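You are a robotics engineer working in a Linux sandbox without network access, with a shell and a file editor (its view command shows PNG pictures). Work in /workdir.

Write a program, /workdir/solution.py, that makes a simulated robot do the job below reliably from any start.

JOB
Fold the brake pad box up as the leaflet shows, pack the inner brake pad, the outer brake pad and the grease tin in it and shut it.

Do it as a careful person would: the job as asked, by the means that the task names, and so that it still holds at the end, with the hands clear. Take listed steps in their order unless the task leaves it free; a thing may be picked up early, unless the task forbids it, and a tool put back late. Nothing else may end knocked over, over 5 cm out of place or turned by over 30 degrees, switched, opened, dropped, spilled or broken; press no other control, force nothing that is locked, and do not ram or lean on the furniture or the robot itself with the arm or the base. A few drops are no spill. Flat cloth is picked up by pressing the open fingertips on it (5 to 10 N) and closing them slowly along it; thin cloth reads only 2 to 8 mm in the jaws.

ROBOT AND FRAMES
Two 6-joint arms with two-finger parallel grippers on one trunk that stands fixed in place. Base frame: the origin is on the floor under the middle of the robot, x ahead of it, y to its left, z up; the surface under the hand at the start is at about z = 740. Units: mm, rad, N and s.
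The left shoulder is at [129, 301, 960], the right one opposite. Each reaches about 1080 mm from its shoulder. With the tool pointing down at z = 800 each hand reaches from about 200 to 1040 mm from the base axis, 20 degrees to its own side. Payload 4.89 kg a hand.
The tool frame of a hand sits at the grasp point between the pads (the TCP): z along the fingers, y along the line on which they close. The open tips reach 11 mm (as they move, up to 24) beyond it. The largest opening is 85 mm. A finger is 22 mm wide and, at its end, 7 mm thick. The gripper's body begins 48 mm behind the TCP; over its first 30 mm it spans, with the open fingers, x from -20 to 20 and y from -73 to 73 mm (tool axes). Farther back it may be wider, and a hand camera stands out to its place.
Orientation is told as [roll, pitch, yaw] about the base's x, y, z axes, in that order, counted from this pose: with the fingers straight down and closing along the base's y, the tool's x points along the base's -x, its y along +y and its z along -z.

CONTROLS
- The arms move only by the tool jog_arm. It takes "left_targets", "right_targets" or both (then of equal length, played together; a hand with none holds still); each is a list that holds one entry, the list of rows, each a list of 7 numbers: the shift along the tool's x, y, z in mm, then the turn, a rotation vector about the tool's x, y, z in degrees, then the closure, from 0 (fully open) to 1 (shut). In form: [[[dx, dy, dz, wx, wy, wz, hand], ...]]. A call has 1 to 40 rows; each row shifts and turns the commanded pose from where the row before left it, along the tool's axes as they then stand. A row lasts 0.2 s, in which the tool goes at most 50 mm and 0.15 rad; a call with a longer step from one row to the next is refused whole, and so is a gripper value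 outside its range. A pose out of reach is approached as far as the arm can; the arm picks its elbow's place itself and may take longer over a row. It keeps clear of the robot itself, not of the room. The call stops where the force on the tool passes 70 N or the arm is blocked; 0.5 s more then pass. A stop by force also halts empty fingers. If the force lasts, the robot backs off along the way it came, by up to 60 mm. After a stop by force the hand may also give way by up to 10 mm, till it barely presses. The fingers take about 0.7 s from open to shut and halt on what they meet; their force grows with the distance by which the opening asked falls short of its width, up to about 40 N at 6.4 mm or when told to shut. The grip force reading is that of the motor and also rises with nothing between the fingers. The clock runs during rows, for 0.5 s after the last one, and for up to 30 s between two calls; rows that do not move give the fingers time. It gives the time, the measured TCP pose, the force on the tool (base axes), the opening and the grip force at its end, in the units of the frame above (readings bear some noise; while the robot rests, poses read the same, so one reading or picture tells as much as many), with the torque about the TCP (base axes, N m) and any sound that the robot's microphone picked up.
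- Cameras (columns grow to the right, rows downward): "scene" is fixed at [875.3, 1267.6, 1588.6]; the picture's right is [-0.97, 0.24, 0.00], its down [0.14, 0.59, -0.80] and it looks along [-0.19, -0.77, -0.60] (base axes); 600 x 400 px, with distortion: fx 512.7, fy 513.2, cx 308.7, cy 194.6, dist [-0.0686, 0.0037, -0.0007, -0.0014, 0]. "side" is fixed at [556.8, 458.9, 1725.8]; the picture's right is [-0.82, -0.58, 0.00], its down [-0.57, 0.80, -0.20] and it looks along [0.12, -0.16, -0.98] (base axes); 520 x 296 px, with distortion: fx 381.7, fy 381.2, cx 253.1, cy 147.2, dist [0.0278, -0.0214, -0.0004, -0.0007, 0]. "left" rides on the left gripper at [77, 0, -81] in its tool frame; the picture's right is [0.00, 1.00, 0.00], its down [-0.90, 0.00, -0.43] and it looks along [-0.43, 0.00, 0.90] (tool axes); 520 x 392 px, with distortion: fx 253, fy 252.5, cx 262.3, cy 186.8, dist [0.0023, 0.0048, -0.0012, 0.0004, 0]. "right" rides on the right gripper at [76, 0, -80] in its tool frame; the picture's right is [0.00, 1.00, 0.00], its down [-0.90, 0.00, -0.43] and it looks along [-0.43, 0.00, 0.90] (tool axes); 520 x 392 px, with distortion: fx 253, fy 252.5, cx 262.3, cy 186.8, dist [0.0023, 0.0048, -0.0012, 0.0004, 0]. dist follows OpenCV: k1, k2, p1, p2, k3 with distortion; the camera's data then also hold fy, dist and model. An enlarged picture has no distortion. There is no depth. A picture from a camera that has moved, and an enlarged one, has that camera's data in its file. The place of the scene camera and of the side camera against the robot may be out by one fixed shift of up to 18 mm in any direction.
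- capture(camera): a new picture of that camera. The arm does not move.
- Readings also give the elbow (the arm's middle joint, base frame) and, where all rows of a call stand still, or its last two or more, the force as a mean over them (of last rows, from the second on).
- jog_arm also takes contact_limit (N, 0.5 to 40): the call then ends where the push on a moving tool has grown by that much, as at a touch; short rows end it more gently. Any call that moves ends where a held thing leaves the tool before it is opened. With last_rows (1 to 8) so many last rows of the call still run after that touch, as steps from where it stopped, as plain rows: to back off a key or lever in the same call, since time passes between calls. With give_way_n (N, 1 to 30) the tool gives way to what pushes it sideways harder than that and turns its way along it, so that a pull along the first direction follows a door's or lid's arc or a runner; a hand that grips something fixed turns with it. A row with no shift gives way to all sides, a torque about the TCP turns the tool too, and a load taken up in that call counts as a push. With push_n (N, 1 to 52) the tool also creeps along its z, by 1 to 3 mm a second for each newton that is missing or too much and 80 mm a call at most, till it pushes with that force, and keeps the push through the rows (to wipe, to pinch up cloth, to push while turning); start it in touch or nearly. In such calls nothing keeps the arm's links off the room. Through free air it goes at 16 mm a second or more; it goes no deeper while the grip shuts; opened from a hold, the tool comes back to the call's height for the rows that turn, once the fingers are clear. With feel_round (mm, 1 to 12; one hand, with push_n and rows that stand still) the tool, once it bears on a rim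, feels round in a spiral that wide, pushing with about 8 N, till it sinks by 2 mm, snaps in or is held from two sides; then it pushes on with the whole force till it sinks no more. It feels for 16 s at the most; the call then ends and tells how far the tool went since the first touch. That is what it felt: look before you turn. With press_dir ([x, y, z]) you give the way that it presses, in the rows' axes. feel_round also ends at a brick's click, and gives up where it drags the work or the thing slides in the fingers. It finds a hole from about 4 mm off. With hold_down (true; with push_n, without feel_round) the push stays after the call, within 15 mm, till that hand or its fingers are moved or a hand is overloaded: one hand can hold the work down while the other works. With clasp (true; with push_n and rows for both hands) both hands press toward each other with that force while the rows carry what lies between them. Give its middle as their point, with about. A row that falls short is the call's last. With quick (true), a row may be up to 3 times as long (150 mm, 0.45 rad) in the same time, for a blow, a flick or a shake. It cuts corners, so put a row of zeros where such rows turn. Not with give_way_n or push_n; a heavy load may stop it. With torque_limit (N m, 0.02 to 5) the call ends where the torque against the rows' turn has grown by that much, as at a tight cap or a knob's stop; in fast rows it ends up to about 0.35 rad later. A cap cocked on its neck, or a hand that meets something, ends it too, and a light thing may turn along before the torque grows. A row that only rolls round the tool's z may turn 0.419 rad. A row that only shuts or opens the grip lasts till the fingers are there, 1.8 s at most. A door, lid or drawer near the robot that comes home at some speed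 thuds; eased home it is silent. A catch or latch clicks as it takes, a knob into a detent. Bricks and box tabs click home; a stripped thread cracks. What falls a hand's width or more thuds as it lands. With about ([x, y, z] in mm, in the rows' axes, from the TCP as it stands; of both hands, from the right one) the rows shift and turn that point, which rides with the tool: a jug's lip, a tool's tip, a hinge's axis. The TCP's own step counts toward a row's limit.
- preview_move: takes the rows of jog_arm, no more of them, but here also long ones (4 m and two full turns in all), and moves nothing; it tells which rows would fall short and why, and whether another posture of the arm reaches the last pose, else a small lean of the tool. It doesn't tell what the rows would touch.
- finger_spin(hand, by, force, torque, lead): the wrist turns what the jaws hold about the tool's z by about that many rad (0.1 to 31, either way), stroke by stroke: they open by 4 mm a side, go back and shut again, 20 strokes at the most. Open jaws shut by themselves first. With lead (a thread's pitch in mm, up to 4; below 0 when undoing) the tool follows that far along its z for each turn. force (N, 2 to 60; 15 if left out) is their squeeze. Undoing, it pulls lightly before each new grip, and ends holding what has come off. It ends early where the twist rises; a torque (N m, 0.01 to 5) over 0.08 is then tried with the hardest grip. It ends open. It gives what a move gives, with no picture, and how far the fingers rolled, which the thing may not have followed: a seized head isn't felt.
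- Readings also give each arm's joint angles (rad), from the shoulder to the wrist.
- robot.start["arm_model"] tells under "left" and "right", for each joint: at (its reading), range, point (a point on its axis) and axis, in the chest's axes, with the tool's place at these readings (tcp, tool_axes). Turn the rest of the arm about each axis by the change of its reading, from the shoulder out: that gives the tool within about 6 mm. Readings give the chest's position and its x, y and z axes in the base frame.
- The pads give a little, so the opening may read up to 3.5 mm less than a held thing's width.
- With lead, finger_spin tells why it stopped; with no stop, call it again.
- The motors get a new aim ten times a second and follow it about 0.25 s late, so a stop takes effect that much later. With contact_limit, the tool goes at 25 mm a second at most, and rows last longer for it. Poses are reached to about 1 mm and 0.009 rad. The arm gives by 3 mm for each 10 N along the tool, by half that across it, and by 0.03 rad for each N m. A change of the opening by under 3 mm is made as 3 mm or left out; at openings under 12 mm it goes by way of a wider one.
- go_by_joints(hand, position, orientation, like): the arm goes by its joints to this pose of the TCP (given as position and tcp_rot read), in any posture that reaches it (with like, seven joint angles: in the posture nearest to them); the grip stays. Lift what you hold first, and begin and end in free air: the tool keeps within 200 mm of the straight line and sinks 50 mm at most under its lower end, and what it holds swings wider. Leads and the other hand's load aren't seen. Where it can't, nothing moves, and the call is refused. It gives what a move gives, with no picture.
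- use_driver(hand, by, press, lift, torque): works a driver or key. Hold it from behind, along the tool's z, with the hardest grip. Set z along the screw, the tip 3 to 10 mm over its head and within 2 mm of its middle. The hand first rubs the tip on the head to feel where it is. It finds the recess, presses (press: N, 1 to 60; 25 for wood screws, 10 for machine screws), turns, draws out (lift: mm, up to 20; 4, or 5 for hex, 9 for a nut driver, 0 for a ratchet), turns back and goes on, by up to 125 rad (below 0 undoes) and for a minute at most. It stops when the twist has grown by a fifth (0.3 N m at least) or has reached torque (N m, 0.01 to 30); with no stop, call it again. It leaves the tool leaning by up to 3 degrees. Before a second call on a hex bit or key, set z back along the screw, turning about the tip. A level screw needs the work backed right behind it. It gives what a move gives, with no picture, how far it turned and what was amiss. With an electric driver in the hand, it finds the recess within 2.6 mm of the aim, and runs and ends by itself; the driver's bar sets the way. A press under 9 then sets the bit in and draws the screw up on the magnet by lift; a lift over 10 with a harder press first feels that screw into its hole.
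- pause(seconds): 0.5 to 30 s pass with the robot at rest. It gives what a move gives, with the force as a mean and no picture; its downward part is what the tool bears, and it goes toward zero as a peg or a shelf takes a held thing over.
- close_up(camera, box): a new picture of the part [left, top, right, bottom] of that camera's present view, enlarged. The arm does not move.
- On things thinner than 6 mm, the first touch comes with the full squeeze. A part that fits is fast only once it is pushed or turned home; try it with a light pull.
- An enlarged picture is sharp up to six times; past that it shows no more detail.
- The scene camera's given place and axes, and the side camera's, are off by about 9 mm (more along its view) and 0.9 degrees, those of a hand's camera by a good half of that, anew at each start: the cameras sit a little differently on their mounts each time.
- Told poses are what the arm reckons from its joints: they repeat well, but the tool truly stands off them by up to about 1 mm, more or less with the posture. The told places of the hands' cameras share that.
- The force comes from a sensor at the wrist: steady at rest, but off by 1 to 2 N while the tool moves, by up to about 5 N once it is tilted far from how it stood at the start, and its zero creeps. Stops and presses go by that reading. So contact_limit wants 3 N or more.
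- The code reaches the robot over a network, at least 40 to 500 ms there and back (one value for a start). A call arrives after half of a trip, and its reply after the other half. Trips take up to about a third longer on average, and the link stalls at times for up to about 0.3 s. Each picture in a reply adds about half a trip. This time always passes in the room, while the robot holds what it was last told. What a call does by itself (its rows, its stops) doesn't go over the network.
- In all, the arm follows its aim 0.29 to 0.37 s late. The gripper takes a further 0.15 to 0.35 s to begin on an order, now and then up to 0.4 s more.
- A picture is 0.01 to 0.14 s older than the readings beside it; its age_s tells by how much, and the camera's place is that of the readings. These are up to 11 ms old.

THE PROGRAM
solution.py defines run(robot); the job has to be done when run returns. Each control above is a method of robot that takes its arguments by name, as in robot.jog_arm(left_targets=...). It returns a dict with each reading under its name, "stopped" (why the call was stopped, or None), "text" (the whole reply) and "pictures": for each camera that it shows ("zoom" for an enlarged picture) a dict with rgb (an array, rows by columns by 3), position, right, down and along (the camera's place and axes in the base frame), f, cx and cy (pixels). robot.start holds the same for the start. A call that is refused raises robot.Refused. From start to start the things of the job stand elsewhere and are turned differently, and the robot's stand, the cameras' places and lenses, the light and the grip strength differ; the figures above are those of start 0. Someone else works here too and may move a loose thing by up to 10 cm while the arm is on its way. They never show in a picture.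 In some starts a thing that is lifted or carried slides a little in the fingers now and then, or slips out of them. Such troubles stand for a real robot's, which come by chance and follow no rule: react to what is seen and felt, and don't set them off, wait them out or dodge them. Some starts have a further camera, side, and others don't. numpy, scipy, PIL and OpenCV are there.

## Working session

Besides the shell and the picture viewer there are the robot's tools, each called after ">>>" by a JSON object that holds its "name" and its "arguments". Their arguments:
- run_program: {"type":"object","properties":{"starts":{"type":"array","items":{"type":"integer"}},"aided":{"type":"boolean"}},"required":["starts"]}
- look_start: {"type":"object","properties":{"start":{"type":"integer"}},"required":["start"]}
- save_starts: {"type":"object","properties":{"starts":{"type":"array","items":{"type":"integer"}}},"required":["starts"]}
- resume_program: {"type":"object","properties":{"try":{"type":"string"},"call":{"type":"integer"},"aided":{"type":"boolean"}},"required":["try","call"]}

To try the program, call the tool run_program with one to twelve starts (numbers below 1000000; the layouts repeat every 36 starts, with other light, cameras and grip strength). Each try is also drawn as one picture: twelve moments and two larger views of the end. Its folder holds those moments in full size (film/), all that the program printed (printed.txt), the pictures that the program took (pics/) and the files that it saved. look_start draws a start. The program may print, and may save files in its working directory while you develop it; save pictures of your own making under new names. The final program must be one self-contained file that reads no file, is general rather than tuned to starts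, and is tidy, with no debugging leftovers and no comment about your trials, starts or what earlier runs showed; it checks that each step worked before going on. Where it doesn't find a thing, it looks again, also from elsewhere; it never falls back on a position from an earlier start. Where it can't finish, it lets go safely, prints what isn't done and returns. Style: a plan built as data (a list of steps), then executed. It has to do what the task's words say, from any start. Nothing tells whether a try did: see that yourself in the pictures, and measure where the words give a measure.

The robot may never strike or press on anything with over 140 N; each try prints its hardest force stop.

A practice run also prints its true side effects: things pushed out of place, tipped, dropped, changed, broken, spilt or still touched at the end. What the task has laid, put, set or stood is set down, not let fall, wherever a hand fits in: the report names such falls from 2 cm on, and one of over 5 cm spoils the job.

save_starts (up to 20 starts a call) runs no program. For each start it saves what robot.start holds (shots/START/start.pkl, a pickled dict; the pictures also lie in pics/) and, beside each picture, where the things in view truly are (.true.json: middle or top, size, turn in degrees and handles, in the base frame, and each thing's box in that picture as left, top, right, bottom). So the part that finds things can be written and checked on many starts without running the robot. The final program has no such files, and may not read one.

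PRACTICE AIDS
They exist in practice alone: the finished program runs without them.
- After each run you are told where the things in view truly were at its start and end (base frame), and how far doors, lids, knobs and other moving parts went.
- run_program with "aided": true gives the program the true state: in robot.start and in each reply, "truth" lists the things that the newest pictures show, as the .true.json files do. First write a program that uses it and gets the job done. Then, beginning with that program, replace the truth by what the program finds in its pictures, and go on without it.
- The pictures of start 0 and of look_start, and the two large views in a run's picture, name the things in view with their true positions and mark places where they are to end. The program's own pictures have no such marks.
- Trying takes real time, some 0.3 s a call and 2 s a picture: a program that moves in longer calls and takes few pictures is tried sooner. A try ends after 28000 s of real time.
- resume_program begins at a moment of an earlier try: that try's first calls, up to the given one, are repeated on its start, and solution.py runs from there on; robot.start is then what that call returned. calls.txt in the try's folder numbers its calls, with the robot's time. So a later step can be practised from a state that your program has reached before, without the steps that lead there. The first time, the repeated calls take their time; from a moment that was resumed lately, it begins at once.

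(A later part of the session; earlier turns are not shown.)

```bash
cd /workdir; cat src/c_see.py src/d_folds.py
```

```text
# ---------------------------------------------------------------- pictures

def sample(image, uv):
    """Image values at pixel places of any shape; 0 off the picture."""
    flat = uv.reshape(-1, 2).astype(np.float32)
    rows = np.resize(flat, (len(flat) // 1024 + 1, 1024, 2))
    values = cv2.remap(image.astype(np.float32, copy=False), rows, None, cv2.INTER_LINEAR)
    return values.ravel()[:len(flat)].reshape(uv.shape[:-1])


class Camera:
    """What is learnt about one camera: how it sits on its mount (shift, turn), and its table colour."""

    def __init__(self, shift, turn):
        self.error, self.spread = np.zeros(6), np.repeat([shift, turn], 3)
        self.table_colour, self.known = None, False


class View:
    """A picture with its camera. warmth is 0 on the table, about 0.4 on greys and 0.75 on card."""

    def __init__(self, picture, camera, arms):
        self.picture, self.camera = picture, camera
        self.told_axes = np.column_stack([picture['right'], picture['down'], picture['along']])
        self.seen = np.ones(picture['rgb'].shape[:2], np.float32)
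        for balls in arms:
            self.hide(balls)
        log = np.log(cv2.GaussianBlur(picture['rgb'].astype(np.float32) + 4, (0, 0), .7))
        cool = cv2.blur(log[..., 0] - log[..., 2], (5, 5))
        shown = (self.seen > 0) & (log[..., 1] > np.percentile(log[..., 1], 75) - 1)
        colour = np.median(log[shown & (cool < np.percentile(cool[shown], 4) + .17)], 0)
        if camera.table_colour is None or colour[0] - colour[2] < camera.table_colour[0] - camera.table_colour[2] + .12:
            camera.table_colour = colour
        log -= camera.table_colour
        self.warmth = log[..., 0] - log[..., 2]
        self.green = log[..., 1] - (log[..., 0] + log[..., 2]) / 2
        self.light = log.mean(2)
        self.table = (self.warmth < .22) & (self.light > -1.3)

    @property
    def position(self):
        return self.picture['position'] + self.told_axes @ self.camera.error[:3]

    def local(self, points):
        return (points - self.position) @ (self.told_axes @ spin(self.camera.error[3:]))

    def hide(self, balls):
        for ball, local, radius in zip(balls, self.local(balls), RADII):
            if local[2] > max(60, radius + 20) and np.hypot(*local[:2]) < 1.5 * local[2]:
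                size = self.picture['f'] * (radius + 4) * np.linalg.norm(local) / local[2] ** 2
                cv2.circle(self.seen, tuple(int(u) for u in self.project(ball)), int(size), 0, -1)

    def project(self, points):
        """Pixel places of points; those behind or far beside the camera land off the picture."""
        p, local = self.picture, self.local(points)
        depth = np.maximum(local[..., 2], 1e-3)
        x, y = np.clip(local[..., 0] / depth, -4, 4), np.clip(local[..., 1] / depth, -4, 4)
        k1, k2, p1, p2, k3 = p['dist'] if p.get('dist') is not None else np.zeros(5)
        r2 = np.minimum(x * x + y * y, 2)
        gain = 1 + r2 * (k1 + r2 * (k2 + r2 * k3))
        x, y = x * gain + 2 * p1 * x * y + p2 * (r2 + 2 * x * x), y * gain + p1 * (r2 + 2 * y * y) + 2 * p2 * x * y
        return np.stack([p['f'] * x + p['cx'], p.get('fy', p['f']) * y + p['cy']], -1)

    def mask(self, slabs, grow=0):
        """The pixels that convex slabs cover, each given by its corners."""
        mask = np.zeros(self.seen.shape, np.uint8)
        for corners in slabs:
            cv2.fillConvexPoly(mask, cv2.convexHull(np.round(self.project(corners) * 8).astype(np.int32)), 1, shift=3)
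        return cv2.dilate(mask, np.ones((2 * grow + 1,) * 2, np.uint8)) if grow else mask

    def evidence(self, solid):
        """+1 where the picture has the solid's colour, -1 on what it may lie on, else 0."""
        card = (self.warmth > .57) & (self.warmth < .95) & (self.light > -1.4)
        if solid is BOX:
            return (card * 1. - self.table) * self.seen
        if solid is PAD:
            like = (self.warmth > .2) & (self.warmth < .57) & (self.light < -.15)
        else:
            like = (self.warmth > .9) | (self.warmth > .4) & (self.light > .25) & (self.green < .035)
        return np.where(like, 1., -1. * (card | self.table)) * self.seen

    def shadows(self, slabs, place):
        """The outlines that slabs cover on the level of a place, in its frame."""
        rays = [corners - self.position for corners in slabs]
        feet = [self.position + ray * (place.origin[2] - self.position[2]) / ray[:, 2:] for ray in rays]
        return [cv2.convexHull(place.to_local(points)[:, :2].astype(np.float32))[:, 0] for points in feet]


def match_shape(layers, outlines, height, middle, half, cell, yaws, count=1, ring=30):
    """The places near middle where flat outlines best cover evidence, as (place, score up to 1).

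    layers are pairs of a view and an image that is +1 on the thing and -1 around it.
    """
    n = round((max(np.linalg.norm(outline, axis=1).max() for outline in outlines) + ring) / cell) + 1
    steps = cell * np.arange(-(half // cell) - n, half // cell + n + 1)
    grid = middle + raised(np.stack(np.meshgrid(steps, steps), -1), 0)
    found = np.clip(sum(sample(image, view.project(grid + height * Z)) for view, image in layers), -1, 1)
    brush = cv2.getStructuringElement(cv2.MORPH_ELLIPSE, (2 * round(ring / cell) + 1,) * 2)
    scores = []
    for yaw in yaws:
        shape = np.zeros((2 * n + 1,) * 2, np.uint8)
        for outline in outlines:
            corners = Place(np.zeros(3), yaw).to_base(raised(outline, 0))[:, :2] / cell + n
            cv2.fillPoly(shape, [np.round(corners * 16).astype(np.int32)], 1, shift=4)
        around = cv2.dilate(shape, brush) - shape
        template = (shape / shape.sum() - around / around.sum()).astype(np.float32) / 2
        scores.append(cv2.matchTemplate(found, template, cv2.TM_CCORR))
    which, best, matches = np.argmax(scores, 0), np.max(scores, 0), []
    for _ in range(count):
        _, score, _, (col, row) = cv2.minMaxLoc(best)
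        matches.append((Place(grid[row + n, col + n], float(yaws[which[row, col]])), score))
        cv2.circle(best, (col, row), round(42 / cell), -1, -1)
    return matches


def outline_edges(view, place, angles, reach):
    """Where the box's outline against the table lies in the view, up to reach pixels off.

    Gives which rim points were found, on which face, with their normals and pixel places,
    and how many should have been found.
    """
    uv = view.project(np.concatenate(placed(RIMS, place, angles)))
    along = uv[:, 2] - uv[:, 0]
    normal = along[:, ::-1] * (1, -1) / (np.linalg.norm(along, axis=1, keepdims=True) + 1e-9)
    index, normal = np.tile(np.arange(len(uv)), 2), np.concatenate([normal, -normal])
    face = np.argmax((uv[index, :2] * normal[:, None]).sum(-1), 1)
    steps = np.arange(-reach - 3, reach + 3.1, .5)
    lines = uv[index, face][:, None] + steps[:, None] * normal[:, None]
    covered = sample(view.mask(placed(BOX, place, angles)), lines)
    keep = (covered[:, (steps >= 2) & (steps <= 4)].max(1) < .5) & (sample(view.seen, lines[:, abs(steps) <= 3]).min(1) > .99)
    keep &= np.tile(np.linalg.norm(along, axis=1) > .3 * np.median(np.linalg.norm(along, axis=1)), 2)
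    index, face, normal, lines = index[keep], face[keep], normal[keep], lines[keep]
    warmth, rows = sample(view.warmth, lines), np.arange(len(lines))
    table = sample(view.table * view.seen, lines) > .5
    due = table[:, 2 * reach + 12] | (sample(view.evidence(BOX), lines[:, 2 * reach + 12]) > .5)
    due &= covered[keep, 2 * reach - 4] > .5
    drop = (warmth[:, 4:-8] - warmth[:, 8:-4]) * (warmth[:, :-12] > .55) * table[:, 12:]
    at = np.argmax(drop, 1)
    window = warmth[rows[:, None], at[:, None] + np.arange(13)]
    share = (window - window[:, -1:]) / np.maximum(window[:, :1] - window[:, -1:], .1)
    pixels = lines[rows, at] + normal * (np.clip(share, 0, 1).sum(1, keepdims=True) - .5) / 2
    found = drop[rows, at] > .14
    return index[found], face[found], normal[found], pixels[found], (due | found).sum()


Sighting = namedtuple('Sighting', 'place angles share')


def fit_outline(views, place, angles, loose=(), cameras=(), reaches=(12, 5, 3)):
    """Fit the place, the loose creases and the cameras' errors to the outline in the views."""
    sure = cameras or views[0].camera.known
    spread = np.concatenate([[60, 60, 30, .05 if sure else 4], np.full(len(loose), 4.)]
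                            + [camera.spread / 2 for camera in cameras])
    x = np.concatenate([np.zeros(4 + len(loose))] + [camera.error for camera in cameras])

    def state(x):
        for i, camera in enumerate(cameras):
            camera.error = x[4 + len(loose) + 6 * i:][:6]
        return (Place(place.origin + x[[0, 1, 3]], place.yaw + x[2]),
                {**angles, **{name: angles[name] + d for name, d in zip(loose, x[4:])}})

    def misfit(x):
        points = np.concatenate(placed(RIMS, *state(x)))
        return np.concatenate([((view.project(points[index, face]) - pixels) * normal).sum(1)
                               for view, (index, face, normal, pixels, _) in zip(views, edges)] + [x / spread])

    for reach in reaches:
        edges = [outline_edges(view, *state(x), reach) for view in views]
        x = least_squares(misfit, x, loss='soft_l1', f_scale=reach / 8, x_scale=spread, ftol=1e-4, max_nfev=15).x
    close = abs(misfit(x)[:-len(x)]) < 1.5
    return Sighting(place.moved(*x[:3]), state(x)[1], close.sum() / max(sum(edge[-1] for edge in edges), 60))


def guess_angles(view, place, expected, names):
    """Angles of these creases at which the box best covers what looks like card; unseen ones stay as expected."""
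    evidence, angles, brush = view.evidence(BOX), dict(expected), np.ones((5, 5), np.uint8)
    table = cv2.erode((evidence < 0).astype(np.uint8), brush)
    doubt = (view.picture['f'] / np.linalg.norm(view.position - place.origin)) ** 2

    def score(name, angle):
        covered = view.mask(placed(BOX, place, {**angles, name: angle}))
        return (np.sum((evidence > 0) & (cv2.dilate(covered, brush) > 0)) - np.sum((table & covered) > 0)
                - doubt * (abs(angle - expected[name]) + 60 * (angle != expected[name])))
    for name in names:
        tried = range(-60 if 'ear' in name else 0, 121, 10)
        angles[name] = max([expected[name], *tried], key=lambda angle: score(name, angle))
    return angles


def sight_box(view, place, guesses, loose=(), unsure=()):
    """The box near this place, starting from each guess of its crease angles.

    The loose creases may be a few degrees off these, the unsure ones anywhere.
    """
    def places(angles):
        yield place
        outlines = view.shadows(placed(BOX, place, angles), place)
        yield match_shape([(view, view.evidence(BOX))], outlines, 0, place.origin, 140, 4,
                          place.yaw + np.arange(-45, 46, 3))[0][0]
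    best = Sighting(place, guesses[0], 0)
    for angles in guesses:
        for start in places(angles):
            rough = fit_outline([view], start, guess_angles(view, start, angles, unsure), reaches=(12, 5)).place
            found = fit_outline([view], rough, guess_angles(view, rough, angles, unsure), loose, reaches=(7, 4, 3))
            best = max(best, found, key=lambda sighting: sighting.share)
            if best.share > .85:
                return best
    return best


def find_blank(views):
    return match_shape([(view, view.evidence(BOX) - .5 * view.seen * (view.warmth < .55)) for view in views],
                       [panel.outline for panel in PANELS.values()], CARD, vec(700, 100, TABLE_Z), 560, 8,
                       range(0, 360, 4))[0]


TABLE_HALF = vec(465, 352)


def find_table(views, blank):
    layers = [(view, np.where(view.table & (view.light > -.7), 1., -.5) * view.seen
               * (1 - view.mask(placed(BOX, blank, FLAT), 2))) for view in views]
    outline = TABLE_HALF * np.array([(-1, -1), (1, -1), (1, 1), (-1, 1)])
    rough = match_shape(layers, [outline], 0, blank.origin, 400, 12, range(0, 180, 3), ring=48)[0][0]
    return match_shape(layers, [outline], 0, rough.origin, 40, 4, rough.yaw + np.arange(-3, 3.1, .5))[0]


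LEAFLET_HALF, LEAFLET_HEIGHT, LEAFLET_RIDGE, LEAFLET_DEPTH = 210, 265, 134, 193
LEAFLET_CORNERS = np.array([(x, y, z) for x in (-LEAFLET_HALF, LEAFLET_HALF)
                            for y, z in ((0, 0), (LEAFLET_RIDGE, LEAFLET_HEIGHT), (LEAFLET_DEPTH, 0))], float)


def find_leaflet(view, table):
    """The standing leaflet, a bright grey-white sheet; its frame has y from its foot to the back."""
    white = np.where((view.warmth > .2) & (view.warmth < .6), np.clip(view.light, -.2, 1), -.2)
    slope, tall = unit(vec(0, LEAFLET_RIDGE, LEAFLET_HEIGHT)), np.hypot(LEAFLET_RIDGE, LEAFLET_HEIGHT)
    points, along = rim(both_halves([(LEAFLET_HALF, 0), (LEAFLET_HALF, tall)]), 45)
    inward = along[:, ::-1] * (-1, 1)

    def scores(places, band, blur):
        image = cv2.GaussianBlur((white * view.seen).astype(np.float32), (0, 0), blur)
        weight = cv2.GaussianBlur(view.seen, (0, 0), blur)
        local = np.stack([(points + k * band * inward) @ np.array([X, slope]) for k in (1, -1)])
        uv = view.project(np.array([place.to_base(local) for place in places]))
        seen = sample(weight, uv)
        value = sample(image, uv) / np.maximum(seen, .3)
        return (np.clip(value[:, 0] - value[:, 1], -.3, .3) * (seen.min(1) > .3)).mean(1)

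    places = [Place(table.to_base(vec(x, y, 0)), table.yaw + turn)
              for x, y in itertools.product(*[np.arange(-half, half, 25) for half in TABLE_HALF])
              for turn in (0, 90, 180, 270)]
    places = [place for place in places if place.to_local(view.position)[1] < 0]
    best = places[np.argmax(scores(places, 28, 4))]
    for step, band, blur in ((10, 16, 2.5), (4, 9, 1.2)):
        places = [best.moved(i * step, j * step, k * step / 4) for i, j, k in itertools.product(range(-3, 4), repeat=3)]
        found = scores(places, band, blur)
        best = places[np.argmax(found)]
    return best, found.max()


def spot_things(view, solid, middle, half, ignored):
    """Rough places of pads or tins within half of middle; ignored are slabs that hold none."""
    evidence = view.evidence(solid) * (1 - view.mask(ignored, 2))
    outlines = [corners[:len(corners) // 2, :2] for corners in solid.values()]
    matches = match_shape([(view, evidence)], outlines, THING_HEIGHT * .6, middle, half, 3,
                          range(0, 180, 10) if solid is PAD else [0], count=4, ring=18)
    return [place for place, score in matches if score > .58]


def sight_thing(view, solid, place):
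    """The exact place of a pad or tin that is within about 15 mm of this one, and its score."""
    layers = [(view, view.evidence(solid))]
    for half, turns in ((18, np.arange(-16, 17, 4)), (4, np.arange(-4, 4.1, 1))):
        outlines = view.shadows(placed(solid, place), place)
        place, score = match_shape(layers, outlines, 0, place.origin, half, 1,
                                   place.yaw + (turns if solid is PAD else np.zeros(1)), ring=7)[0]
    return place, score


def inked(image):
    """The lettering in an image, cropped to its extent and brought to one size and contrast."""
    word = cv2.morphologyEx((image > .45).astype(np.uint8), cv2.MORPH_CLOSE, np.ones((5, 15), np.uint8))
    stats = cv2.connectedComponentsWithStats(word)[2][1:]
    if not len(stats):
        return np.zeros((16, 80))
    x, y, width, height, _ = stats[np.argmax(stats[:, 4])]
    ink = cv2.GaussianBlur(cv2.resize(image[y:y + height, x:x + width].astype(np.float32), (80, 16)), (0, 0), 1.2)
    return (ink - ink.mean()) / (ink.std() + 1e-6)


def read_label(view, place):
    """Which pad this is, by the word on its lining, and by how much that word fits better."""
    grid = raised(np.stack(np.meshgrid(np.arange(-38, 38, .25), np.arange(15, -15, -.25)), -1), THING_HEIGHT)
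    face = sample(view.picture['rgb'].mean(2), view.project(place.to_base(grid)))
    ground = np.median(face)
    ink = inked((face - ground) / max(np.percentile(face, 99) - ground, 1))
    fits = {}
    for name in (INNER, OUTER):
        letters = [cv2.putText(np.zeros((70, 70), np.uint8), letter, (8, 58), cv2.FONT_HERSHEY_SIMPLEX, 2, 1, 9)
                   for letter in name[:5].upper()]
        word = inked(np.hstack([np.pad(letter[:, letter.any(0)], ((0, 0), (3, 3))) for letter in letters]))
        fits[name] = max((ink * word).mean(), (ink[::-1, ::-1] * word).mean())
    return max(fits, key=fits.get), abs(fits[INNER] - fits[OUTER])


# ---------------------------------------------------------------- how each fold is made
# A fold is a list of actions in the box frame. One hand works, the other holds the box down.

NO_PUSH = np.zeros(3)
Move = namedtuple('Move', 'tip R step push', defaults=(8, NO_PUSH))   # push: force put on the card there
Feel = namedtuple('Feel', 'push along')     # settle on that force; the touch tells where the card is
Press = namedtuple('Press', 'push low high seconds')    # settle on that force at a height within these
Brace = namedtuple('Brace', 'push')         # the holding hand's force from here on
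Sweep = namedtuple('Sweep', 'moves')        # moves that give up if something jams
Lift = namedtuple('Lift', 'moves rise rest out hold')   # grip an edge and rise, till it stays on the finger
Shove = namedtuple('Shove', 'end')          # push the inner wall's foot forward till the tip is at this y
Seat = namedtuple('Seat', 'moves')          # repeat till the tabs are heard to click home
Dwell = namedtuple('Dwell', 'seconds')
Fold = namedtuple('Fold', 'facings actions spots stages')


def either_way(out):
    return [tool(out), tool(-out)]


def raise_edge(hinge, out, length, R, forces=((36, 20), (52, 10)), top=52, clear=6, angle=0):
    """Lift a panel that lies flat, or nearly, by pressing a finger's side on its free edge and swinging up.

    forces are pairs of an angle and the force along the panel there.
    """
    def beside(reach, z):
        return hinge + out * (reach + FINGER) + z * Z

    def swung(t):
        push = -np.interp(t, *zip(*forces)) * (cos(t) * out + sin(t) * Z) - 3 * Z
        return Move(beside(length * cos(t), length * (sin(t) - sin(angle))), R, 4, push)
    edge, squeeze, start = length * cos(angle), -forces[0][1] * out - 4 * Z, Move(beside(length + clear, 12), R)
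    first = [start, Move(beside(length + clear, 0), R, 4, -4 * Z), Feel(-4 * Z, Z),
             Move(beside(length + clear, .8), R), Move(beside(edge, .8), R, 4), Move(beside(edge, 0), R, 2, -8 * Z),
             Feel(-8 * Z, Z), Move(beside(edge, 0), R, 2, squeeze), Feel(squeeze, None)]
    check = max(forces[0][0], 20)
    rise, rest = ([swung(t) for t in np.arange(*span, 2)] for span in ((angle, check + 1), (check + 2, top + 1)))
    away = Move(beside(length + 8, length * sin(top) - 4), R)
    return [start, Brace(5 * out - 45 * Z), Lift(first, rise, rest + [Dwell(1.5), away], out, forces[-1][1] / 2)]


def push_over(hinge, out, length, R, end, radius):
    """Push a panel that stands off the table on to the angle end."""
    def behind(t):
        if t < 90:
            reach, z = length * cos(t) + 1.5 * sin(t), max(2, (radius + 1.5) * sin(t) - (90 - t) / 4)
        else:
            reach, z = radius * cos(t) + 1.5 * sin(t), 1.5 + radius * sin(t) - 1.5 * cos(t)
        return Move(hinge + out * (reach + FINGER) + z * Z, R, 6)
    return [Move(hinge + out * (length + 8 + FINGER) + 3 * Z, R)] + [behind(t) for t in range(10, end + 1, 5)]


def side_fold(s):
    """Card springs back, so the side is creased far past upright."""
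    hinge, out = 91.5 * s * X, s * X

    def actions(R, angles):
        lift = raise_edge(hinge, out, 43, R) if angles[SIDE_NAME[s] + 'side'] < 7 else []
        press = -23 * Z - 5 * out
        return lift + push_over(hinge, out, 43, R, 150, 33) + [
            Move(hinge - 20 * out + 13 * Z, R, 3, press), Press(press, 6, 20, 6),
            Move(hinge - 19 * out + 20 * Z, R), Move(hinge + 2 * out + 36 * Z, R), Move(hinge + 25 * out + 45 * Z, R)]
    return Fold(either_way(out), actions, [(-s * x, y) for x in (40, 20) for y in (0, -35, 35)],
                [{SIDE_NAME[s] + 'side': t} for t in (90, 160)])


def ear_fold(s):
    """Swing in both ears of a side, then stand the side upright again."""
    def actions(R, angles):
        done = [Move(vec(s * 130, 0, 62), R), Brace(-30 * Z)]
        for e, ear in ((-1, 'front ear'), (1, 'back ear')):
            def behind(t, z=None):
                ahead, back = e * cos(t) * Y - s * sin(t) * X, e * sin(t) * Y + s * cos(t) * X
                z = np.interp(t, (50, 95), (7, 24)) if z is None else z
                offset = 35 * ahead + (1.5 + FINGER * abs(cos(t)) + 10 * abs(sin(t))) * back
                return Move(vec(s * 91.5, e * 70.7, z) + offset, R, 12)
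            if angles[SIDE_NAME[s] + ear] < 70:
                done += [behind(-85, 62), behind(-85), Sweep([behind(t) for t in range(-80, 161, 10)]), Dwell(1.5),
                         behind(135), behind(110), behind(110, 62)]
        return done + [Move(vec(s * x, 0, z), R, step) for x, z, step in (
            (126, 62, 20), (126, 28, 12), (108, 28, 8), (101, 28, 2), (101, 28, 2), (120, 28, 4), (120, 62, 12))]
    return Fold(either_way(s * X), actions, [(-s * x, y) for x in (40, 20) for y in (0, -25, 25)], [{}])


def front_fold():
    """Roll the wall top and the inner wall over the ears and seat the tabs in their slots."""
    def roll(R):
        return [Move(vec(0, -183, 30), R), Move(vec(0, -182, 1), R)] + [Move(vec(0, y, z), R, 3) for y, z in (
            (-173, 1), (-167, 8), (-161, 14), (-151, 24), (-136, 38), (-121, 50), (-106, 59), (-89, 63), (-73, 62),
            (-61, 57), (-52, 50), (-33, 38), (-32, 30), (-32, 4.5))]

    def roll_again(R):
        """Creases that have been folded once are soft: a leant finger's corner draws the wall along."""
        return [Move(vec(0, -150, 30), R), Brace(-30 * Z)] + push_over(-74 * Y, -Y, 47, R, 90, 38)[1:] + [
            Move(vec(0, y + FINGER * cos(lean), z + FINGER * sin(lean)), tool(R[:, 0], -Y, lean), 3)
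            for y, z, lean in ((-95, 33, 28), (-92, 39, 28), (-84, 42.5, 28), (-76, 45, 28), (-67, 44.5, 28), (-61, 42, 24),
                               (-56, 38, 16), (-51, 32, 8), (-46, 24, 0), (-43, 15, 0), (-43, 4.5, 0))]

    def actions(R, angles):
        bent = angles['front wall'] + angles['wall top'] + angles['inner wall']
        done = raise_edge(-117 * Y, -Y, 47, R, ((8, 17), (28, 6)), 56) if bent < 12 else []
        done += roll(R) if bent < 75 else roll_again(R)
        stroke = [Move(vec(0, y, z), R, 1.5, vec(0, -ahead, up)) for y, z, ahead, up in (
            (-50, 9, 12, 6), (-52, 15, 12, 5), (-54.4, 16.6, 19, 3), (-54.7, 15.5, 24, -12), (-54.7, 9.3, 24, -14))]
        return done + [Brace(10 * Y - 48 * Z), Shove(-47), Seat(stroke + [Dwell(.5)]),
                       Move(vec(0, -48, 9), R, 3), Brace(-30 * Z), Move(vec(0, -44, 60), R),
                       Move(vec(0, -70, 58), R), Move(vec(0, -70, 46), R, 3, -22 * Z), Press(-22 * Z, 43, 49.5, 2),
                       Move(vec(0, -70, 62), R, 4)]
    return Fold(either_way(-Y), actions, [(x, 40) for x in (0, -20, 20, -40, 40)], [{}])


def wing_fold(s):
    """Crease the wing flat, then ease it back to just past upright so that it slips inside the side."""
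    hinge, out = vec(87 * s, 200, 0), s * X

    def actions(R, angles):
        lift = raise_edge(hinge, out, 34.7, R) if angles[SIDE_NAME[s] + 'wing'] < 7 else []
        return lift + push_over(hinge, out, 34.7, R, 150, 25.5) + [
            Move(hinge - 20 * out + 14 * Z, R, 3), Move(hinge - 20 * out + 6.5 * Z, R, 3, -14 * Z),
            Press(-14 * Z, 5, 12, 6)] + [Move(hinge + x * out + z * Z, R, step) for x, z, step in (
                (-20, 14, 8), (0, 30, 8), (20, 46, 8), (-30, 46, 15), (-30, 25, 8), (-16, 25, 3), (-16, 25, 3),
                (-28, 25, 4), (-28, 50, 12))]
    return Fold(either_way(out), actions, [(-s * x, y) for x in (40, 20) for y in (190, 160, 220)],
                [{SIDE_NAME[s] + 'wing': t} for t in (90, 170)])


def flap_fold():
    """The flap is left springy: its press on the front wall is what keeps the lid shut."""
    def actions(R, angles):
        lift = raise_edge(255 * Y, Y, 34.5, R) if angles['flap'] < 7 else []
        return lift + push_over(255 * Y, Y, 34.5, R, 115, 26) + [Move(vec(0, 305, 32), R, 10)]
    return Fold(either_way(Y), actions, [(x, y) for x in (0, -30, 30) for y in (150, 175)], [{'flap': 110}])


def lid_lift():
    """Crease the lid on the back wall, which opens a gap under it."""
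    def actions(R, angles):
        lift = raise_edge(117 * Y, Y, 139.5, R, ((2, 11), (22, 8)), 58, 26, np.clip(angles['lid'], 0, 12))
        return lift + [Move(vec(0, 300, 115), R, 12)]
    return Fold(either_way(Y), actions, [(x, -30) for x in (0, -35, 35)], [{'lid': 56}])


def lid_root(wall):
    return vec(0, 74 + 43 * cos(wall), 1.5 + 43 * sin(wall))


def on_lid(wall, lid, radius, offset=1.5):
    """The point outside the lid at this distance from its crease."""
    t = wall + lid
    return lid_root(wall) + radius * vec(0, cos(t), sin(t)) + offset * vec(0, sin(t), -cos(t))


def back_fold():
    """A leant finger slips under the lid's side edge and swings it up with the back wall."""
    def actions(R, angles):
        s, gap = np.sign(R[0, 0]), max(angles['lid'] + 2 * angles['back wall'], 15)

        def corner(x, y, z, step=5):
            return Move(vec(s * x, y, max(z, 13.5)) + FINGER * R[:, 0], R, step)

        def under(wall, lid, depth):
            t = wall + lid
            _, y, z = on_lid(wall, lid, radius, 1.5 + 13 * sin(t) + max(depth * 1.43 * cos(t), 4 * cos(t)))
            return corner(87 - depth, y, z)
        radius = np.clip(19 / np.tan(np.radians(min(gap, 30))), 40, 80)
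        y = 130 + radius
        return [corner(108, y, 45), Brace(-25 * Z), corner(104, y, 13.5), corner(79, y, 13.5)] + [
            under(*k) for k in ((5, 25, 9), (12, 27, 10), (22, 30, 11), (34, 33, 12), (46, 36, 13), (57, 38, 14),
                                (66, 40, 14))] + [Dwell(5)] + [
            under(*k, 14) for k in ((55, 34), (42, 28), (30, 24))] + [corner(125, 165, 50, 10)]
    return Fold([tool(s * X, s * X, 35) for s in (-1, 1)], actions, [(x, -35) for x in (0, -35, 35)],
                [{'back wall': wall, 'lid': 40} for wall in (30, 68)])


def lid_finger(wall, lid, radius, lean):
    R = tool(Y, Y, lean)
    return Move(on_lid(wall, lid, radius) + FINGER * R[:, 0], R, 4)


def flap_finger(y, z, lean=9):
    R = tool(-Y, -Y, lean)
    return Move(vec(0, y, z) + FINGER * R[:, 0], R, 8)


# Shutting: one finger swings the lid over while the other backs the box, then both tuck the flap in.
# The finger starts high on the lid, so that the gripper's body stays above the flap.
LID_WAIT = Move(vec(0, 255, 72), tool(Y, Y, 12))
LID_SWING = [lid_finger(60, 40, 70, 20)._replace(step=5)] + [lid_finger(*k) for k in (
    (64, 39, 48, 25), (70, 35, 30, 25), (78, 33, 30, 25), (88, 34, 31, 25),
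    (89, 36, 50, 24), (90, 42, 64, 22), (90, 55, 68, 20), (90, 66, 70, 18))]
LID_TUCK = [lid_finger(90, lid, 70 + (lid - 66) / 7, 18)
            for lid in (66, 66, 66, 66, 66, 66, 66, 66, 67, 68.5, 70, 71.5, 73, 75, 77, 79, 80.5, 81, 81)]
FLAP_TUCK = [flap_finger(*k) for k in (
    (-84, 80), (-81, 76), (-79, 71.5), (-76.5, 67), (-73.5, 62.5), (-70, 58.5), (-66, 55), (-63, 52), (-61.5, 50),
    (-61, 49), (-61, 49), (-61, 49), (-61, 49), (-61, 49), (-61, 49), (-61, 49), (-62.5, 49), (-70, 49.5), (-90, 52))]
FLAP_WAIT = flap_finger(-118, 62)
BACKSTOP = [flap_finger(-98, 28, 26), flap_finger(-77, 26, 26)]
FLAP_REACH = [flap_finger(-102, 30, 26), flap_finger(-104, 80), flap_finger(-90, 82)]
LID_PRESS = [lid_finger(90, 86, 74, 14), lid_finger(90, 88.7, 75, 12)]
```

```bash
cd /workdir; cat src/e_plan.py
```

```text
# ---------------------------------------------------------------- the room

def thing_balls(name, place):
    """Centres of balls of radius 25 that cover a pad or the tin."""
    return place.to_base(np.array([(x, 0, 5) for x in ((-32, 0, 32) if SOLIDS[name] is PAD else (0,))]))


def nearest(points, others):
    """Least distance from each set of points to the others."""
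    return cKDTree(others).query(points)[0].min(-1)


class Room:
    """What is known of the workplace, and how far an arm keeps from everything in it."""

    def __init__(self):
        self.table = self.leaflet = self.box = None
        self.angles, self.things = dict(FLAT), {}

    def from_leaflet(self, points):
        if self.leaflet is None:
            return points[..., 2] - TABLE_Z - LEAFLET_HEIGHT
        x, y, z = np.moveaxis(self.leaflet.to_local(points), -1, 0)
        face = unit(vec(-LEAFLET_HEIGHT, LEAFLET_RIDGE))
        before = np.maximum.reduce([face[0] * y + face[1] * z, y - LEAFLET_DEPTH, z - LEAFLET_HEIGHT])
        return np.hypot(np.maximum(before, 0), np.maximum(abs(x) - LEAFLET_HALF, 0))

    def from_wall(self, points):
        """The table's edge behind the leaflet counts as a wall."""
        if self.leaflet is None:
            return np.full(points.shape[:-1], np.inf)
        back = self.leaflet.axes[:, 1] @ self.table.axes[:, :2]
        i = np.argmax(abs(back))
        return TABLE_HALF[i] - np.sign(back[i]) * self.table.to_local(points)[..., i]

    def from_table_edge(self, points):
        return (TABLE_HALF - abs(self.table.to_local(points)[..., :2])).min(-1)

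    def loose(self, but=()):
        return np.concatenate([np.zeros((1, 3))] + [thing_balls(*thing) for thing in self.things.items()
                                                    if thing[0] not in but])

    def card(self, above=-1):
        """Points on the box's card, but for those that lie lower than above."""
        if self.box is None:
            return np.zeros((1, 3))
        points = card_points(self.angles)
        return np.concatenate([np.zeros((1, 3)), self.box.to_base(points[points[:, 2] > above])])

    def margin(self, hand, tips, Rs, but=()):
        """For each pose how many mm the arm has to spare, and the balls that cover it."""
        arm = Posture(hand, tips, Rs)
        around = np.minimum(self.from_leaflet(arm.balls), self.from_wall(arm.balls)) - RADII - 10
        stand = np.maximum(arm.balls[..., 0] - 150, arm.balls[..., 2] - 820) - RADII
        things = self.loose(but)
        low = gaps(arm.balls[:, :12], RADII[:12], things, np.full(len(things), 25.))
        return np.minimum.reduce([arm.slack, around.min(1), stand.min(1), 2 * low + 16]), arm.balls


def between(balls, others):
    """Gap from each of several arms to all of the other arm's poses."""
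    return gaps(balls, RADII, others.reshape(-1, 3), np.tile(RADII, len(others)))


def alone(hand, balls):
    """The margin that an arm has from the other one at its rest."""
    return between(balls, RESTING[OTHER[hand]]) - 15


def from_card(balls, card):
    return gaps(balls[:, :len(GRIPPER)], GRIPPER[:, 3], card, np.zeros(len(card)))


# ---------------------------------------------------------------- routes and viewpoints

REST = {'left': (vec(380, 450, 1080), tool(-X)), 'right': (vec(380, -370, 1080), tool(-X))}
RESTING = {hand: Posture(hand, *stack([REST[hand]])).balls for hand in HANDS}
ROW_SHIFT, ROW_TURN = 45, 7.5


def unwound(hand, pose):
    """A hand's axes as a lean and a heading that runs on through the wrist's range."""
    arm, R = Posture(hand, *stack([pose])), pose[1]
    axis = np.cross(-Z, R[:, 2])
    lean = axis / max(np.linalg.norm(axis), 1e-9) * np.degrees(np.arctan2(np.linalg.norm(axis), -R[2, 2]))
    about = arm.pan[0] + 180 - arm.roll[0]
    return np.append(lean, about + wrap(bearing(spin(-lean) @ R[:, 0]) - about))


def routes(hand, start, goal, winding):
    """Ways between two poses, as lists of poses: up, across at some height, and down."""
    def over(pose, height):
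        tip = pose[0] + max(height - pose[0][2], 0) * Z
        arm = Posture(hand, *stack([(tip, pose[1])]))
        inward = unit((arm.shoulder[0] - tip) * (1, 1, 0))
        return tip + inward * np.clip((25 - arm.slack[0]) / 2, 0, (tip[2] - pose[0][2]) / 2)
    first, last, chance = unwound(hand, start), unwound(hand, goal), np.random.default_rng(0)
    for height in TABLE_Z + vec(0, 70, 130, 210, 290, 360):
        up, down = over(start, height), over(goal, height)
        middle = (up + down) / 2
        aside = np.cross(unit(down - up + 1e-3), Z)
        bends = [k * (REST[hand][0] - middle) * (1, 1, 0) for k in (0, .3, .6, 1)] + [130 * aside, -130 * aside]
        for bend in chance.normal(size=(40, 3)) * (130, 130, 40) if winding else bends:
            turned = first + (last - first) * (chance.random(4) if winding else .5)
            stops = [(start[0], first), (up, first), (middle + bend, turned), (down, last), (goal[0], last)]
            poses = []
            for (p, a), (q, b) in zip(stops, stops[1:]):
                n = int(np.ceil(max(np.linalg.norm(q - p) / ROW_SHIFT, np.linalg.norm(b - a) / ROW_TURN) - 1e-6))
                poses += [(p + (q - p) * k, spin((a + (b - a) * k)[:3]) @ tool(heading((a + (b - a) * k)[3])))
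                          for k in np.arange(1, n + 1) / max(n, 1)]
            if min(tip[2] for tip, _ in poses or [goal]) >= min(start[0][2], goal[0][2]) - 1:
                yield poses or [goal]


def plan_route(room, hand, start, goal, other, carried=None, winding=False):
    """The shortest way that keeps clear of everything, or None. other are the other arm's balls."""
    card = room.card(6)

    def margins(poses, between_them=(1 / 3, 2 / 3)):
        tips, Rs = stack(poses)
        spare, balls = room.margin(hand, tips, Rs, [carried])
        before = np.concatenate([balls[:1], balls[:-1]])
        free = 2 * np.min([from_card(balls + k * (before - balls), card) for k in (0, *between_them)], 0)
        if carried:
            load = np.array([thing_balls(carried, Place(tip + 12 * Z, bearing(R[:, 0]))) for tip, R in poses])
            free = np.minimum(free, 2 * nearest(load, card) - 50)
        return np.array([spare, free, between(balls, other[None]) - 10])

    def cost(poses):
        """An end may lie closer to something than is wanted; the way has to get clear from there."""
        tips, spare = stack(poses)[0], margins(poses)
        away = np.linalg.norm(tips - tips[[0, -1], None], axis=-1)
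        if (spare < np.minimum((ends[..., None] + away / 10).min(1), 2) - 2).any():
            return np.inf
        return (len(poses) + (np.maximum(20 - spare.min(0), 0) ** 2).sum() / 40
                + bool(carried) * (tips[:, 2] - TABLE_Z).sum() / 50)
    ends = margins([start, goal], ())
    if ends[2, 1] < -8:
        return None
    ways = [(cost([start] + poses), poses) for poses in routes(hand, start, goal, winding)]
    price, poses = min(ways, key=lambda way: way[0], default=(np.inf, None))
    return poses if price < np.inf else None


def side_step(room, hand, start, other):
    """A short straight way that takes a hand as far as can be from the other arm."""
    shifts = np.array([70 * unit(vec(*way)) for way in itertools.product((-1, 0, 1), repeat=3) if any(way)])
    tips = (start[0] + np.linspace(0, 1, 5)[:, None, None] * shifts).reshape(-1, 3)
    spare, balls = room.margin(hand, tips, np.tile(start[1], (len(tips), 1, 1)))
    spare = np.minimum(spare, 2 * from_card(balls, room.card())).reshape(5, -1)
    gap = between(balls, other[None]).reshape(5, -1)
    clear = (spare.min(0) >= np.minimum(spare[0], 5) - 1) & (gap.min(0) >= gap[0] - 1)
    return [(tip, start[1]) for tip in tips.reshape(5, -1, 3)[1:, np.argmax(gap[-1] - 1000 * ~clear)]] * int(clear.any())


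LEANS = [(X, 0)] + [(heading(to), lean) for lean in (15, 30, 45) for to in range(0, 360, 45)]
LOOK_AXES = np.array([tool(heading(yaw), *lean) for lean in LEANS for yaw in range(0, 360, 30)])
CAMERA_AT = vec(77, 0, -105)
CAMERA_AXES = np.array([(0, -.9, -.43), (1, 0, 0), (0, -.43, .9)])
SIGHT = unit(vec(-.19, 0, .98))


def viewpoints(room, hand, points, others, distance, cost):
    """(score, pose) for the poses from which a hand's camera best sees the points.

    cost(eyes, Rs) adds to their price; others are the other arm's balls, now and to come.
    """
    Rs = np.tile(LOOK_AXES, (3, 1, 1))
    far = np.repeat(distance * vec(1, 1.2, 1.5), len(LOOK_AXES))
    eyes = (points.min(0) + points.max(0)) / 2 - far[:, None] * (Rs @ SIGHT)
    tips = eyes - Rs @ CAMERA_AT
    spare, balls = room.margin(hand, tips, Rs)
    spare = np.minimum.reduce([spare, between(balls, others) - 25, from_card(balls, room.card()) - 25])
    keep = spare > 12
    if not keep.any():
        return []
    Rs, far, eyes, tips, spare = Rs[keep], far[keep], eyes[keep], tips[keep], spare[keep]
    rays = points - eyes[:, None]
    x, y, z = np.moveaxis(rays @ Rs @ CAMERA_AXES, -1, 0)
    inside = (abs(x) < .95 * z) & (y > -.68 * z) & (y < .13 * z)
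    to_balls = others[0] - eyes[:, None]
    along = np.clip(rays @ to_balls.transpose(0, 2, 1) / (rays ** 2).sum(-1, keepdims=True), 0, 1)
    apart = (to_balls ** 2).sum(-1)[:, None] - along ** 2 * (rays ** 2).sum(-1, keepdims=True)
    seen = inside & (apart > (RADII + 5) ** 2).all(-1)
    score = 100 * seen.mean(1) + np.minimum(spare, 30) / 2 - 40 * far / distance - cost(eyes, Rs)
    return [(score[i], (tips[i], Rs[i])) for i in np.argsort(-score)[:60:3]]


def angle_to(Rs, R):
    return np.degrees(np.arccos(np.clip(((Rs * R).sum((-1, -2)) - 1) / 2, -1, 1)))


def slant(rays, direction):
    return np.degrees(np.arccos(np.clip(rays @ unit(direction) / np.linalg.norm(rays, axis=-1), -1, 1)))


# ---------------------------------------------------------------- choosing hands and places

def moves_of(actions):
    parts = [action.moves + action.rise + action.rest if isinstance(action, Lift) else getattr(action, 'moves', [action])
             for action in actions]
    return [move for part in parts for move in part if isinstance(move, Move)]


def key_poses(moves, spacing=35):
    """A thinned list of poses that stands for the moves, with the way in and out from above."""
    kept = [(moves[0].tip + 50 * Z, moves[0].R), (moves[-1].tip + 50 * Z, moves[-1].R)]
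    extremes = [pick(moves, key=lambda move: move.tip[i]) for i in range(2) for pick in (min, max)]
    for apart, some in ((5, extremes), (spacing, moves)):
        for move in some:
            if min(np.linalg.norm(move.tip - tip) for tip, _ in kept) > apart:
                kept.append(move[:2])
    return stack(kept)


PRESS_AXES = [(tool(heading(to + twist), heading(to), lean), lean / 6 + (twist > 0))
              for lean in (12, 21, 30) for to in range(0, 360, 45) for twist in (0, 45, 90, 180, 270, 315)]
ENOUGH = 25


class Chooser:
    """The ways to make one fold from these angles: which hand works, and how the other holds."""

    def __init__(self, fold_, angles):
        self.ways = []
        card = np.concatenate([card_points({**angles, **stage}) for stage in [{}] + fold_.stages])
        card = np.concatenate([-100 * Z[None], card[card[:, 2] > 8]])
        tips, Rs = stack([resting_on(vec(x, y, CARD), R) for x, y in fold_.spots for R, _ in PRESS_AXES])
        cost = np.tile([cost for _, cost in PRESS_AXES], len(fold_.spots))
        balls, radii = gripper_balls(tips, Rs), GRIPPER[:, 3]
        free = from_card(balls, card)
        for R in fold_.facings:
            actions = fold_.actions(R, angles)
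            poses = key_poses(moves_of(actions))
            worker = gripper_balls(*poses).reshape(-1, 3)
            room = np.minimum(3 * free, gaps(balls, radii, worker, np.tile(radii, len(poses[0]))) + 8)
            keep = np.flatnonzero(room > 5)
            keep = keep[np.argsort(cost[keep] - np.minimum(room[keep], ENOUGH), kind='stable')]
            self.ways.append((actions, poses, tips[keep], Rs[keep], cost[keep], room[keep]))

    def best(self, room, place, but=(), tried=()):
        """(margin, working hand, its actions, the holding hand's pose in the box frame)

        Of ways with about the same margin, one that hasn't been tried is taken.
        """
        best, top = (-np.inf, None, None, None), -np.inf
        for (actions, poses, tips, Rs, cost, free), hand in itertools.product(self.ways, HANDS):
            spare, worker = room.margin(hand, *place.pose(poses), but)
            limit = min(spare.min(), ENOUGH)
            cost = cost + 8 * min(tried.count((hand, tuple(actions[0].R[:, 0]))), 2)
            if limit - 2 <= top:
                continue
            held, holder = room.margin(OTHER[hand], *place.pose((tips, Rs)), but)
            bound = np.minimum(np.minimum(held, free), limit)
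            order = np.argsort(cost - bound, kind='stable')
            for i in range(0, len(order), 24):
                some = order[i:i + 24]
                if bound[some[0]] - cost[some[0]] <= top:
                    break
                margin = np.minimum(bound[some], between(holder[some], worker))
                k = np.argmax(margin - cost[some])
                if margin[k] - cost[some[k]] > top:
                    top, best = margin[k] - cost[some[k]], (margin[k], hand, actions, (tips[some[k]], Rs[some[k]]))
        return best


class Shutter:
    """The two ways to share out the shutting between the hands."""
    swing = key_poses([LID_WAIT] + LID_SWING + LID_TUCK)
    tuck = key_poses([FLAP_WAIT] + BACKSTOP + FLAP_TUCK)
    ways = [(None, swing), (None, tuck)]

    def best(self, room, place, but=(), tried=()):
        """(margin, the hand that swings the lid)"""
        margins = []
        for hand in HANDS:
            a, swinger = room.margin(hand, *place.pose(self.swing), but)
            b, tucker = room.margin(OTHER[hand], *place.pose(self.tuck), but)
            margins.append((min(a.min(), b.min(), between(swinger, tucker).min() + 5, ENOUGH), hand))
        return max(margins)


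def footing(choosers):
    """The points of the box frame at which fingers work low over the table."""
    tips = np.concatenate([way[1][0] for chooser in choosers for way in chooser.ways])
    return tips[tips[:, 2] < 30]


def way_of_box(start, goal):
    """Places that the box passes: it slides, then it turns."""
    shift, turn = goal.origin - start.origin, wrap(goal.yaw - start.yaw)
    slid = [start.moved(*(k * shift)[:2]) for k in np.linspace(0, 1, int(np.linalg.norm(shift) / 25) + 2)]
    return slid, [slid[-1].moved(0, 0, k * turn) for k in np.linspace(0, 1, int(abs(turn) / 5) + 2)]


def on_table(room, place, choosers):
    """How far the box, and the fingers that bear on the table, keep from its edges."""
    tips = np.concatenate([footing(choosers), raised(PANELS['floor'].outline, 0)])
    return room.from_table_edge(place.to_base(tips[tips[:, 2] < 13])).min() + 10


def work_place(room, choosers, effort, turns):
    """The nearest place for the box at which all these steps are in easy reach.

    The box stays where it is unless another place gives more margin than the effort of a move.
    """
    card, order = card_points(room.angles)[::3], list(choosers)
    options = sorted((np.hypot(dx, dy) / 60 + (turn != 0) * (6 + abs(turn) / 15) + effort * any((dx, dy, turn)),
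                      dx, dy, turn)
                     for dx, dy in itertools.product(range(-560, 561, 20), repeat=2) for turn in turns)
    best, top = room.box, -np.inf
    for cost, *change in options:
        if ENOUGH - cost <= top:
            break
        place = room.box.moved(*change)
        if max(np.hypot(place.origin[0] - 60, place.origin[1] - y) for y in (420, -420)) > 960:
            continue
        margin = min(on_table(room, place, choosers) - 5, room.from_leaflet(place.to_base(card)).min() - 15, ENOUGH)
        if margin - cost <= max(top, -10) or min(room.from_leaflet(passed.to_base(card)).min()
                                                 for passed in way_of_box(room.box, place)[1]) < 15:
            continue
        for chooser in list(order):
            margin = min(margin, chooser.best(room, place, SOLIDS)[0])
            if margin - cost <= top:
                order.insert(0, order.pop(order.index(chooser)))
                break
        else:
            best, top = place, margin - cost
    return best


SLIDE_AXES = [(tool(heading(to + twist), heading(to), lean), lean / 5 + (twist > 0))
              for lean in (8, 20, 30, 40) for to in range(0, 360, 30) for twist in (0, 90, 180, 270)]


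def presses(room, hand, spots, places, but, card):
    """Ways for a hand to press on one of the spots all along the places, the best first.

    Each is (margin less cost, spot, tool axes, the arm's balls).
    """
    ways = [(spot, R, cost) for spot in spots for R, cost in SLIDE_AXES]
    margin, arms = ENOUGH, []
    for place, lift in ((places[0], 50), (places[0], 0), (places[len(places) // 2], 0), (places[-1], 0)):
        tips, Rs = stack([resting_on(place.to_base(spot) + lift * Z, R) for spot, R, _ in ways])
        spare, balls = room.margin(hand, tips, Rs, but)
        margin = np.minimum.reduce([spare.clip(None, margin), 3 * from_card(balls, card(place)), alone(hand, balls)])
        arms.append(balls)
    arms = np.stack(arms, 1)
    return sorted([(margin[i] - cost, spot, R, arms[i]) for i, (spot, R, cost) in enumerate(ways) if margin[i] > 3],
                  key=lambda way: -way[0])


def box_presses(room, places, turning, packed):
    """{hand: (spot, tool axes)} for sliding the box with one hand or turning it with two."""
    standing = card_points(room.angles)
    standing = np.concatenate([-100 * Z[None], standing[standing[:, 2] > 8]])
    spots = [(0, 0)] * (not packed) + [(0, 47), (0, -43)]
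    if turning:
        spots = [(60, 45), (-60, 45), (60, -45), (-60, -45)] + [(0, 200)] * (room.angles['lid'] < 5)
    ways = {hand: presses(room, hand, raised(spots, CARD), places, SOLIDS, lambda place: place.to_base(standing))
            for hand in HANDS}
    if turning:
        found = [(min(a[0], b[0]) + np.linalg.norm(a[1] - b[1]) / 20, {'left': a[1:3], 'right': b[1:3]})
                 for a, b in itertools.product(ways['left'][::6][:40], ways['right'][::6][:40])
                 if np.linalg.norm(a[1] - b[1]) > 140 and between(a[3], b[3]).min() > 15]
    else:
        found = [(way[0], {hand: way[1:3]}) for hand in HANDS for way in ways[hand][:1]]
    if not found:
        raise Trouble('the box is out of reach for sliding')
    return max(found, key=lambda way: way[0])[1]


def free_ground(room, name, balls):
    """How far a thing, given by its balls at each of some places, lies from all else on the table."""
    return np.minimum.reduce([nearest(balls, room.card()) - 25, nearest(balls, room.loose([name])) - 50,
                              room.from_leaflet(balls).min(1) - 32, room.from_table_edge(balls).min(1) - 40])


SHIFTS = raised(sorted(itertools.product(range(-450, 451, 15), repeat=2), key=lambda shift: np.hypot(*shift)), 0)


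def thing_slide(room, name):
    """(contacts, places) for the shortest slide that brings a thing to where a hand can grasp it."""
    thing, standing = room.things[name], room.card(8)
    balls = thing_balls(name, thing)
    shifts = SHIFTS[free_ground(room, name, balls + SHIFTS[:, None]) > 6]
    least = min(free_ground(room, name, balls[None])[0] - 3, 4)
    for slack, wanted in ((0, 18), (12, 8)):
        passable = (shift for shift in shifts
                    if free_ground(room, name, balls + np.linspace(0, 1, 16)[:, None, None] * shift).min() > least - slack)
        good = (shift for shift in passable if best_grasp(room, name, thing.moved(*shift[:2])) > wanted)
        for shift in itertools.islice(good, 30):
            places = way_of_box(thing, thing.moved(*shift[:2]))[0]
            found = [(way[0], {hand: way[1:3]}) for hand in HANDS
                     for way in presses(room, hand, [THING_HEIGHT * Z], places, [name], lambda _: standing)[:1]]
            if found:
                return max(found, key=lambda way: way[0])[1], places
    raise Trouble(f'there is no way to slide the {name}')


# Where each thing goes in the box, and the direction across which the jaws then hold it.
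BERTHS = {INNER: (vec(-49, 3, CARD), X), OUTER: (vec(49, 3, CARD), X), GREASE: (vec(0, 3, CARD), Y)}
GRASP_OPENING, CARRY_HEIGHT, CROSS_HEIGHT = 62, 30, 58
OPEN_FINGERS = np.array([(0, s * y, -z) for s in (-1, 1) for y, z in ((36, 12), (38, 32), (46, 56))], float)
DOORSTEPS = raised([(-160, -20), (160, -20), (0, -160), (-160, -110), (160, -110)], CARRY_HEIGHT)


def grasp_margins(room, name, hand, tips, Rs):
    """How many mm a hand has to spare in these poses round a thing, with its fingers open."""
    spare, balls = room.margin(hand, tips, Rs, [name])
    above, balls_above = room.margin(hand, tips + 45 * Z, Rs, [name])
    fingers = tips[:, None] + OPEN_FINGERS @ Rs.transpose(0, 2, 1)
    return np.minimum.reduce([spare, above, alone(hand, balls_above), 3 * from_card(balls, room.card(8)),
                              3 * (nearest(fingers, room.loose([name])) - 30), 3 * (nearest(fingers, room.card()) - 9)])


def grasps(room, name, thing, hand):
    """(margins, tips, tool axes) for the ways in which a hand can take a thing across its width."""
    tips, Rs = stack([(thing.origin - Z, tool(heading(thing.yaw + turn)))
                      for turn in range(0, 360, 180 if SOLIDS[name] is PAD else 30)])
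    return np.minimum(grasp_margins(room, name, hand, tips, Rs), ENOUGH), tips, Rs


def best_grasp(room, name, thing):
    return max(grasps(room, name, thing, hand)[0].max() for hand in HANDS)


def parking(room, name, hand, grasp, keep_off):
    """(worth, pose) for setting down a thing held in this grasp, near by but off these points."""
    best = (-np.inf, None)
    for turn in (0, -45, 45, -90, 90):
        place = Place(grasp[0] * (1, 1, 0) + TABLE_Z * Z, bearing(grasp[1][:, 0]) + turn)
        balls = thing_balls(name, place) + SHIFTS[:, None]
        free = np.minimum(free_ground(room, name, balls), nearest(balls, keep_off) - 10)
        shifts, free = SHIFTS[free > 15][::2], free[free > 15][::2]
        if len(shifts):
            tips, Rs = place.origin - Z + shifts, np.tile(tool(heading(place.yaw)), (len(shifts), 1, 1))
            worth = (np.minimum.reduce([grasp_margins(room, name, hand, tips, Rs), free, np.full(len(free), 1.6 * ENOUGH)])
                     - np.linalg.norm(shifts, axis=1) / 25 - abs(turn) / 30)
            i = np.argmax(worth)
            best = max(best, (worth[i], (tips[i], Rs[i])), key=lambda way: way[0])
    return best


def clearing(room, name, keep_off):
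    """(hand, grasp, where to set it down) for taking a thing off these points."""
    ways = [(worth + 2 * margin, hand, (tip, R), pose) for hand in HANDS
            for margin, tip, R in sorted(zip(*grasps(room, name, room.things[name], hand)), key=lambda way: -way[0])[:2]
            if margin > 0 for worth, pose in [parking(room, name, hand, (tip, R), keep_off)] if pose]
    if not ways:
        raise Trouble(f'there is no free place for the {name}')
    return max(ways, key=lambda way: way[0])[1:]


def packing(room, name, options):
    """(hand, grasp, the pose beside the box that a thing is carried to, its pose in the box)

    options are for each hand its grasps.
    """
    (berth, across), ways = BERTHS[name], []
    for (hand, (spare, tips, Rs)), side, step in itertools.product(options.items(), (-1, 1), DOORSTEPS):
        R = tool(side * np.cross(across, Z))
        poses = [room.box.pose((tip, R)) for tip in (step, berth + CROSS_HEIGHT * Z, berth)]
        there, balls = room.margin(hand, *stack(poses), SOLIDS)
        there = min(there.min(), alone(hand, balls).min(), room.from_table_edge(poses[0][0]) + 10)
        margin = np.minimum(spare, there)
        worth = margin - angle_to(Rs, poses[0][1]) / 40 - np.linalg.norm(poses[0][0] - tips, axis=1) / 50
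        ways += [(worth[i], hand, (tips[i], Rs[i]), (step, R), (berth, R)) for i in np.flatnonzero(margin > 0)]
    return max(ways, key=lambda way: way[0])[1:] if ways else None
```

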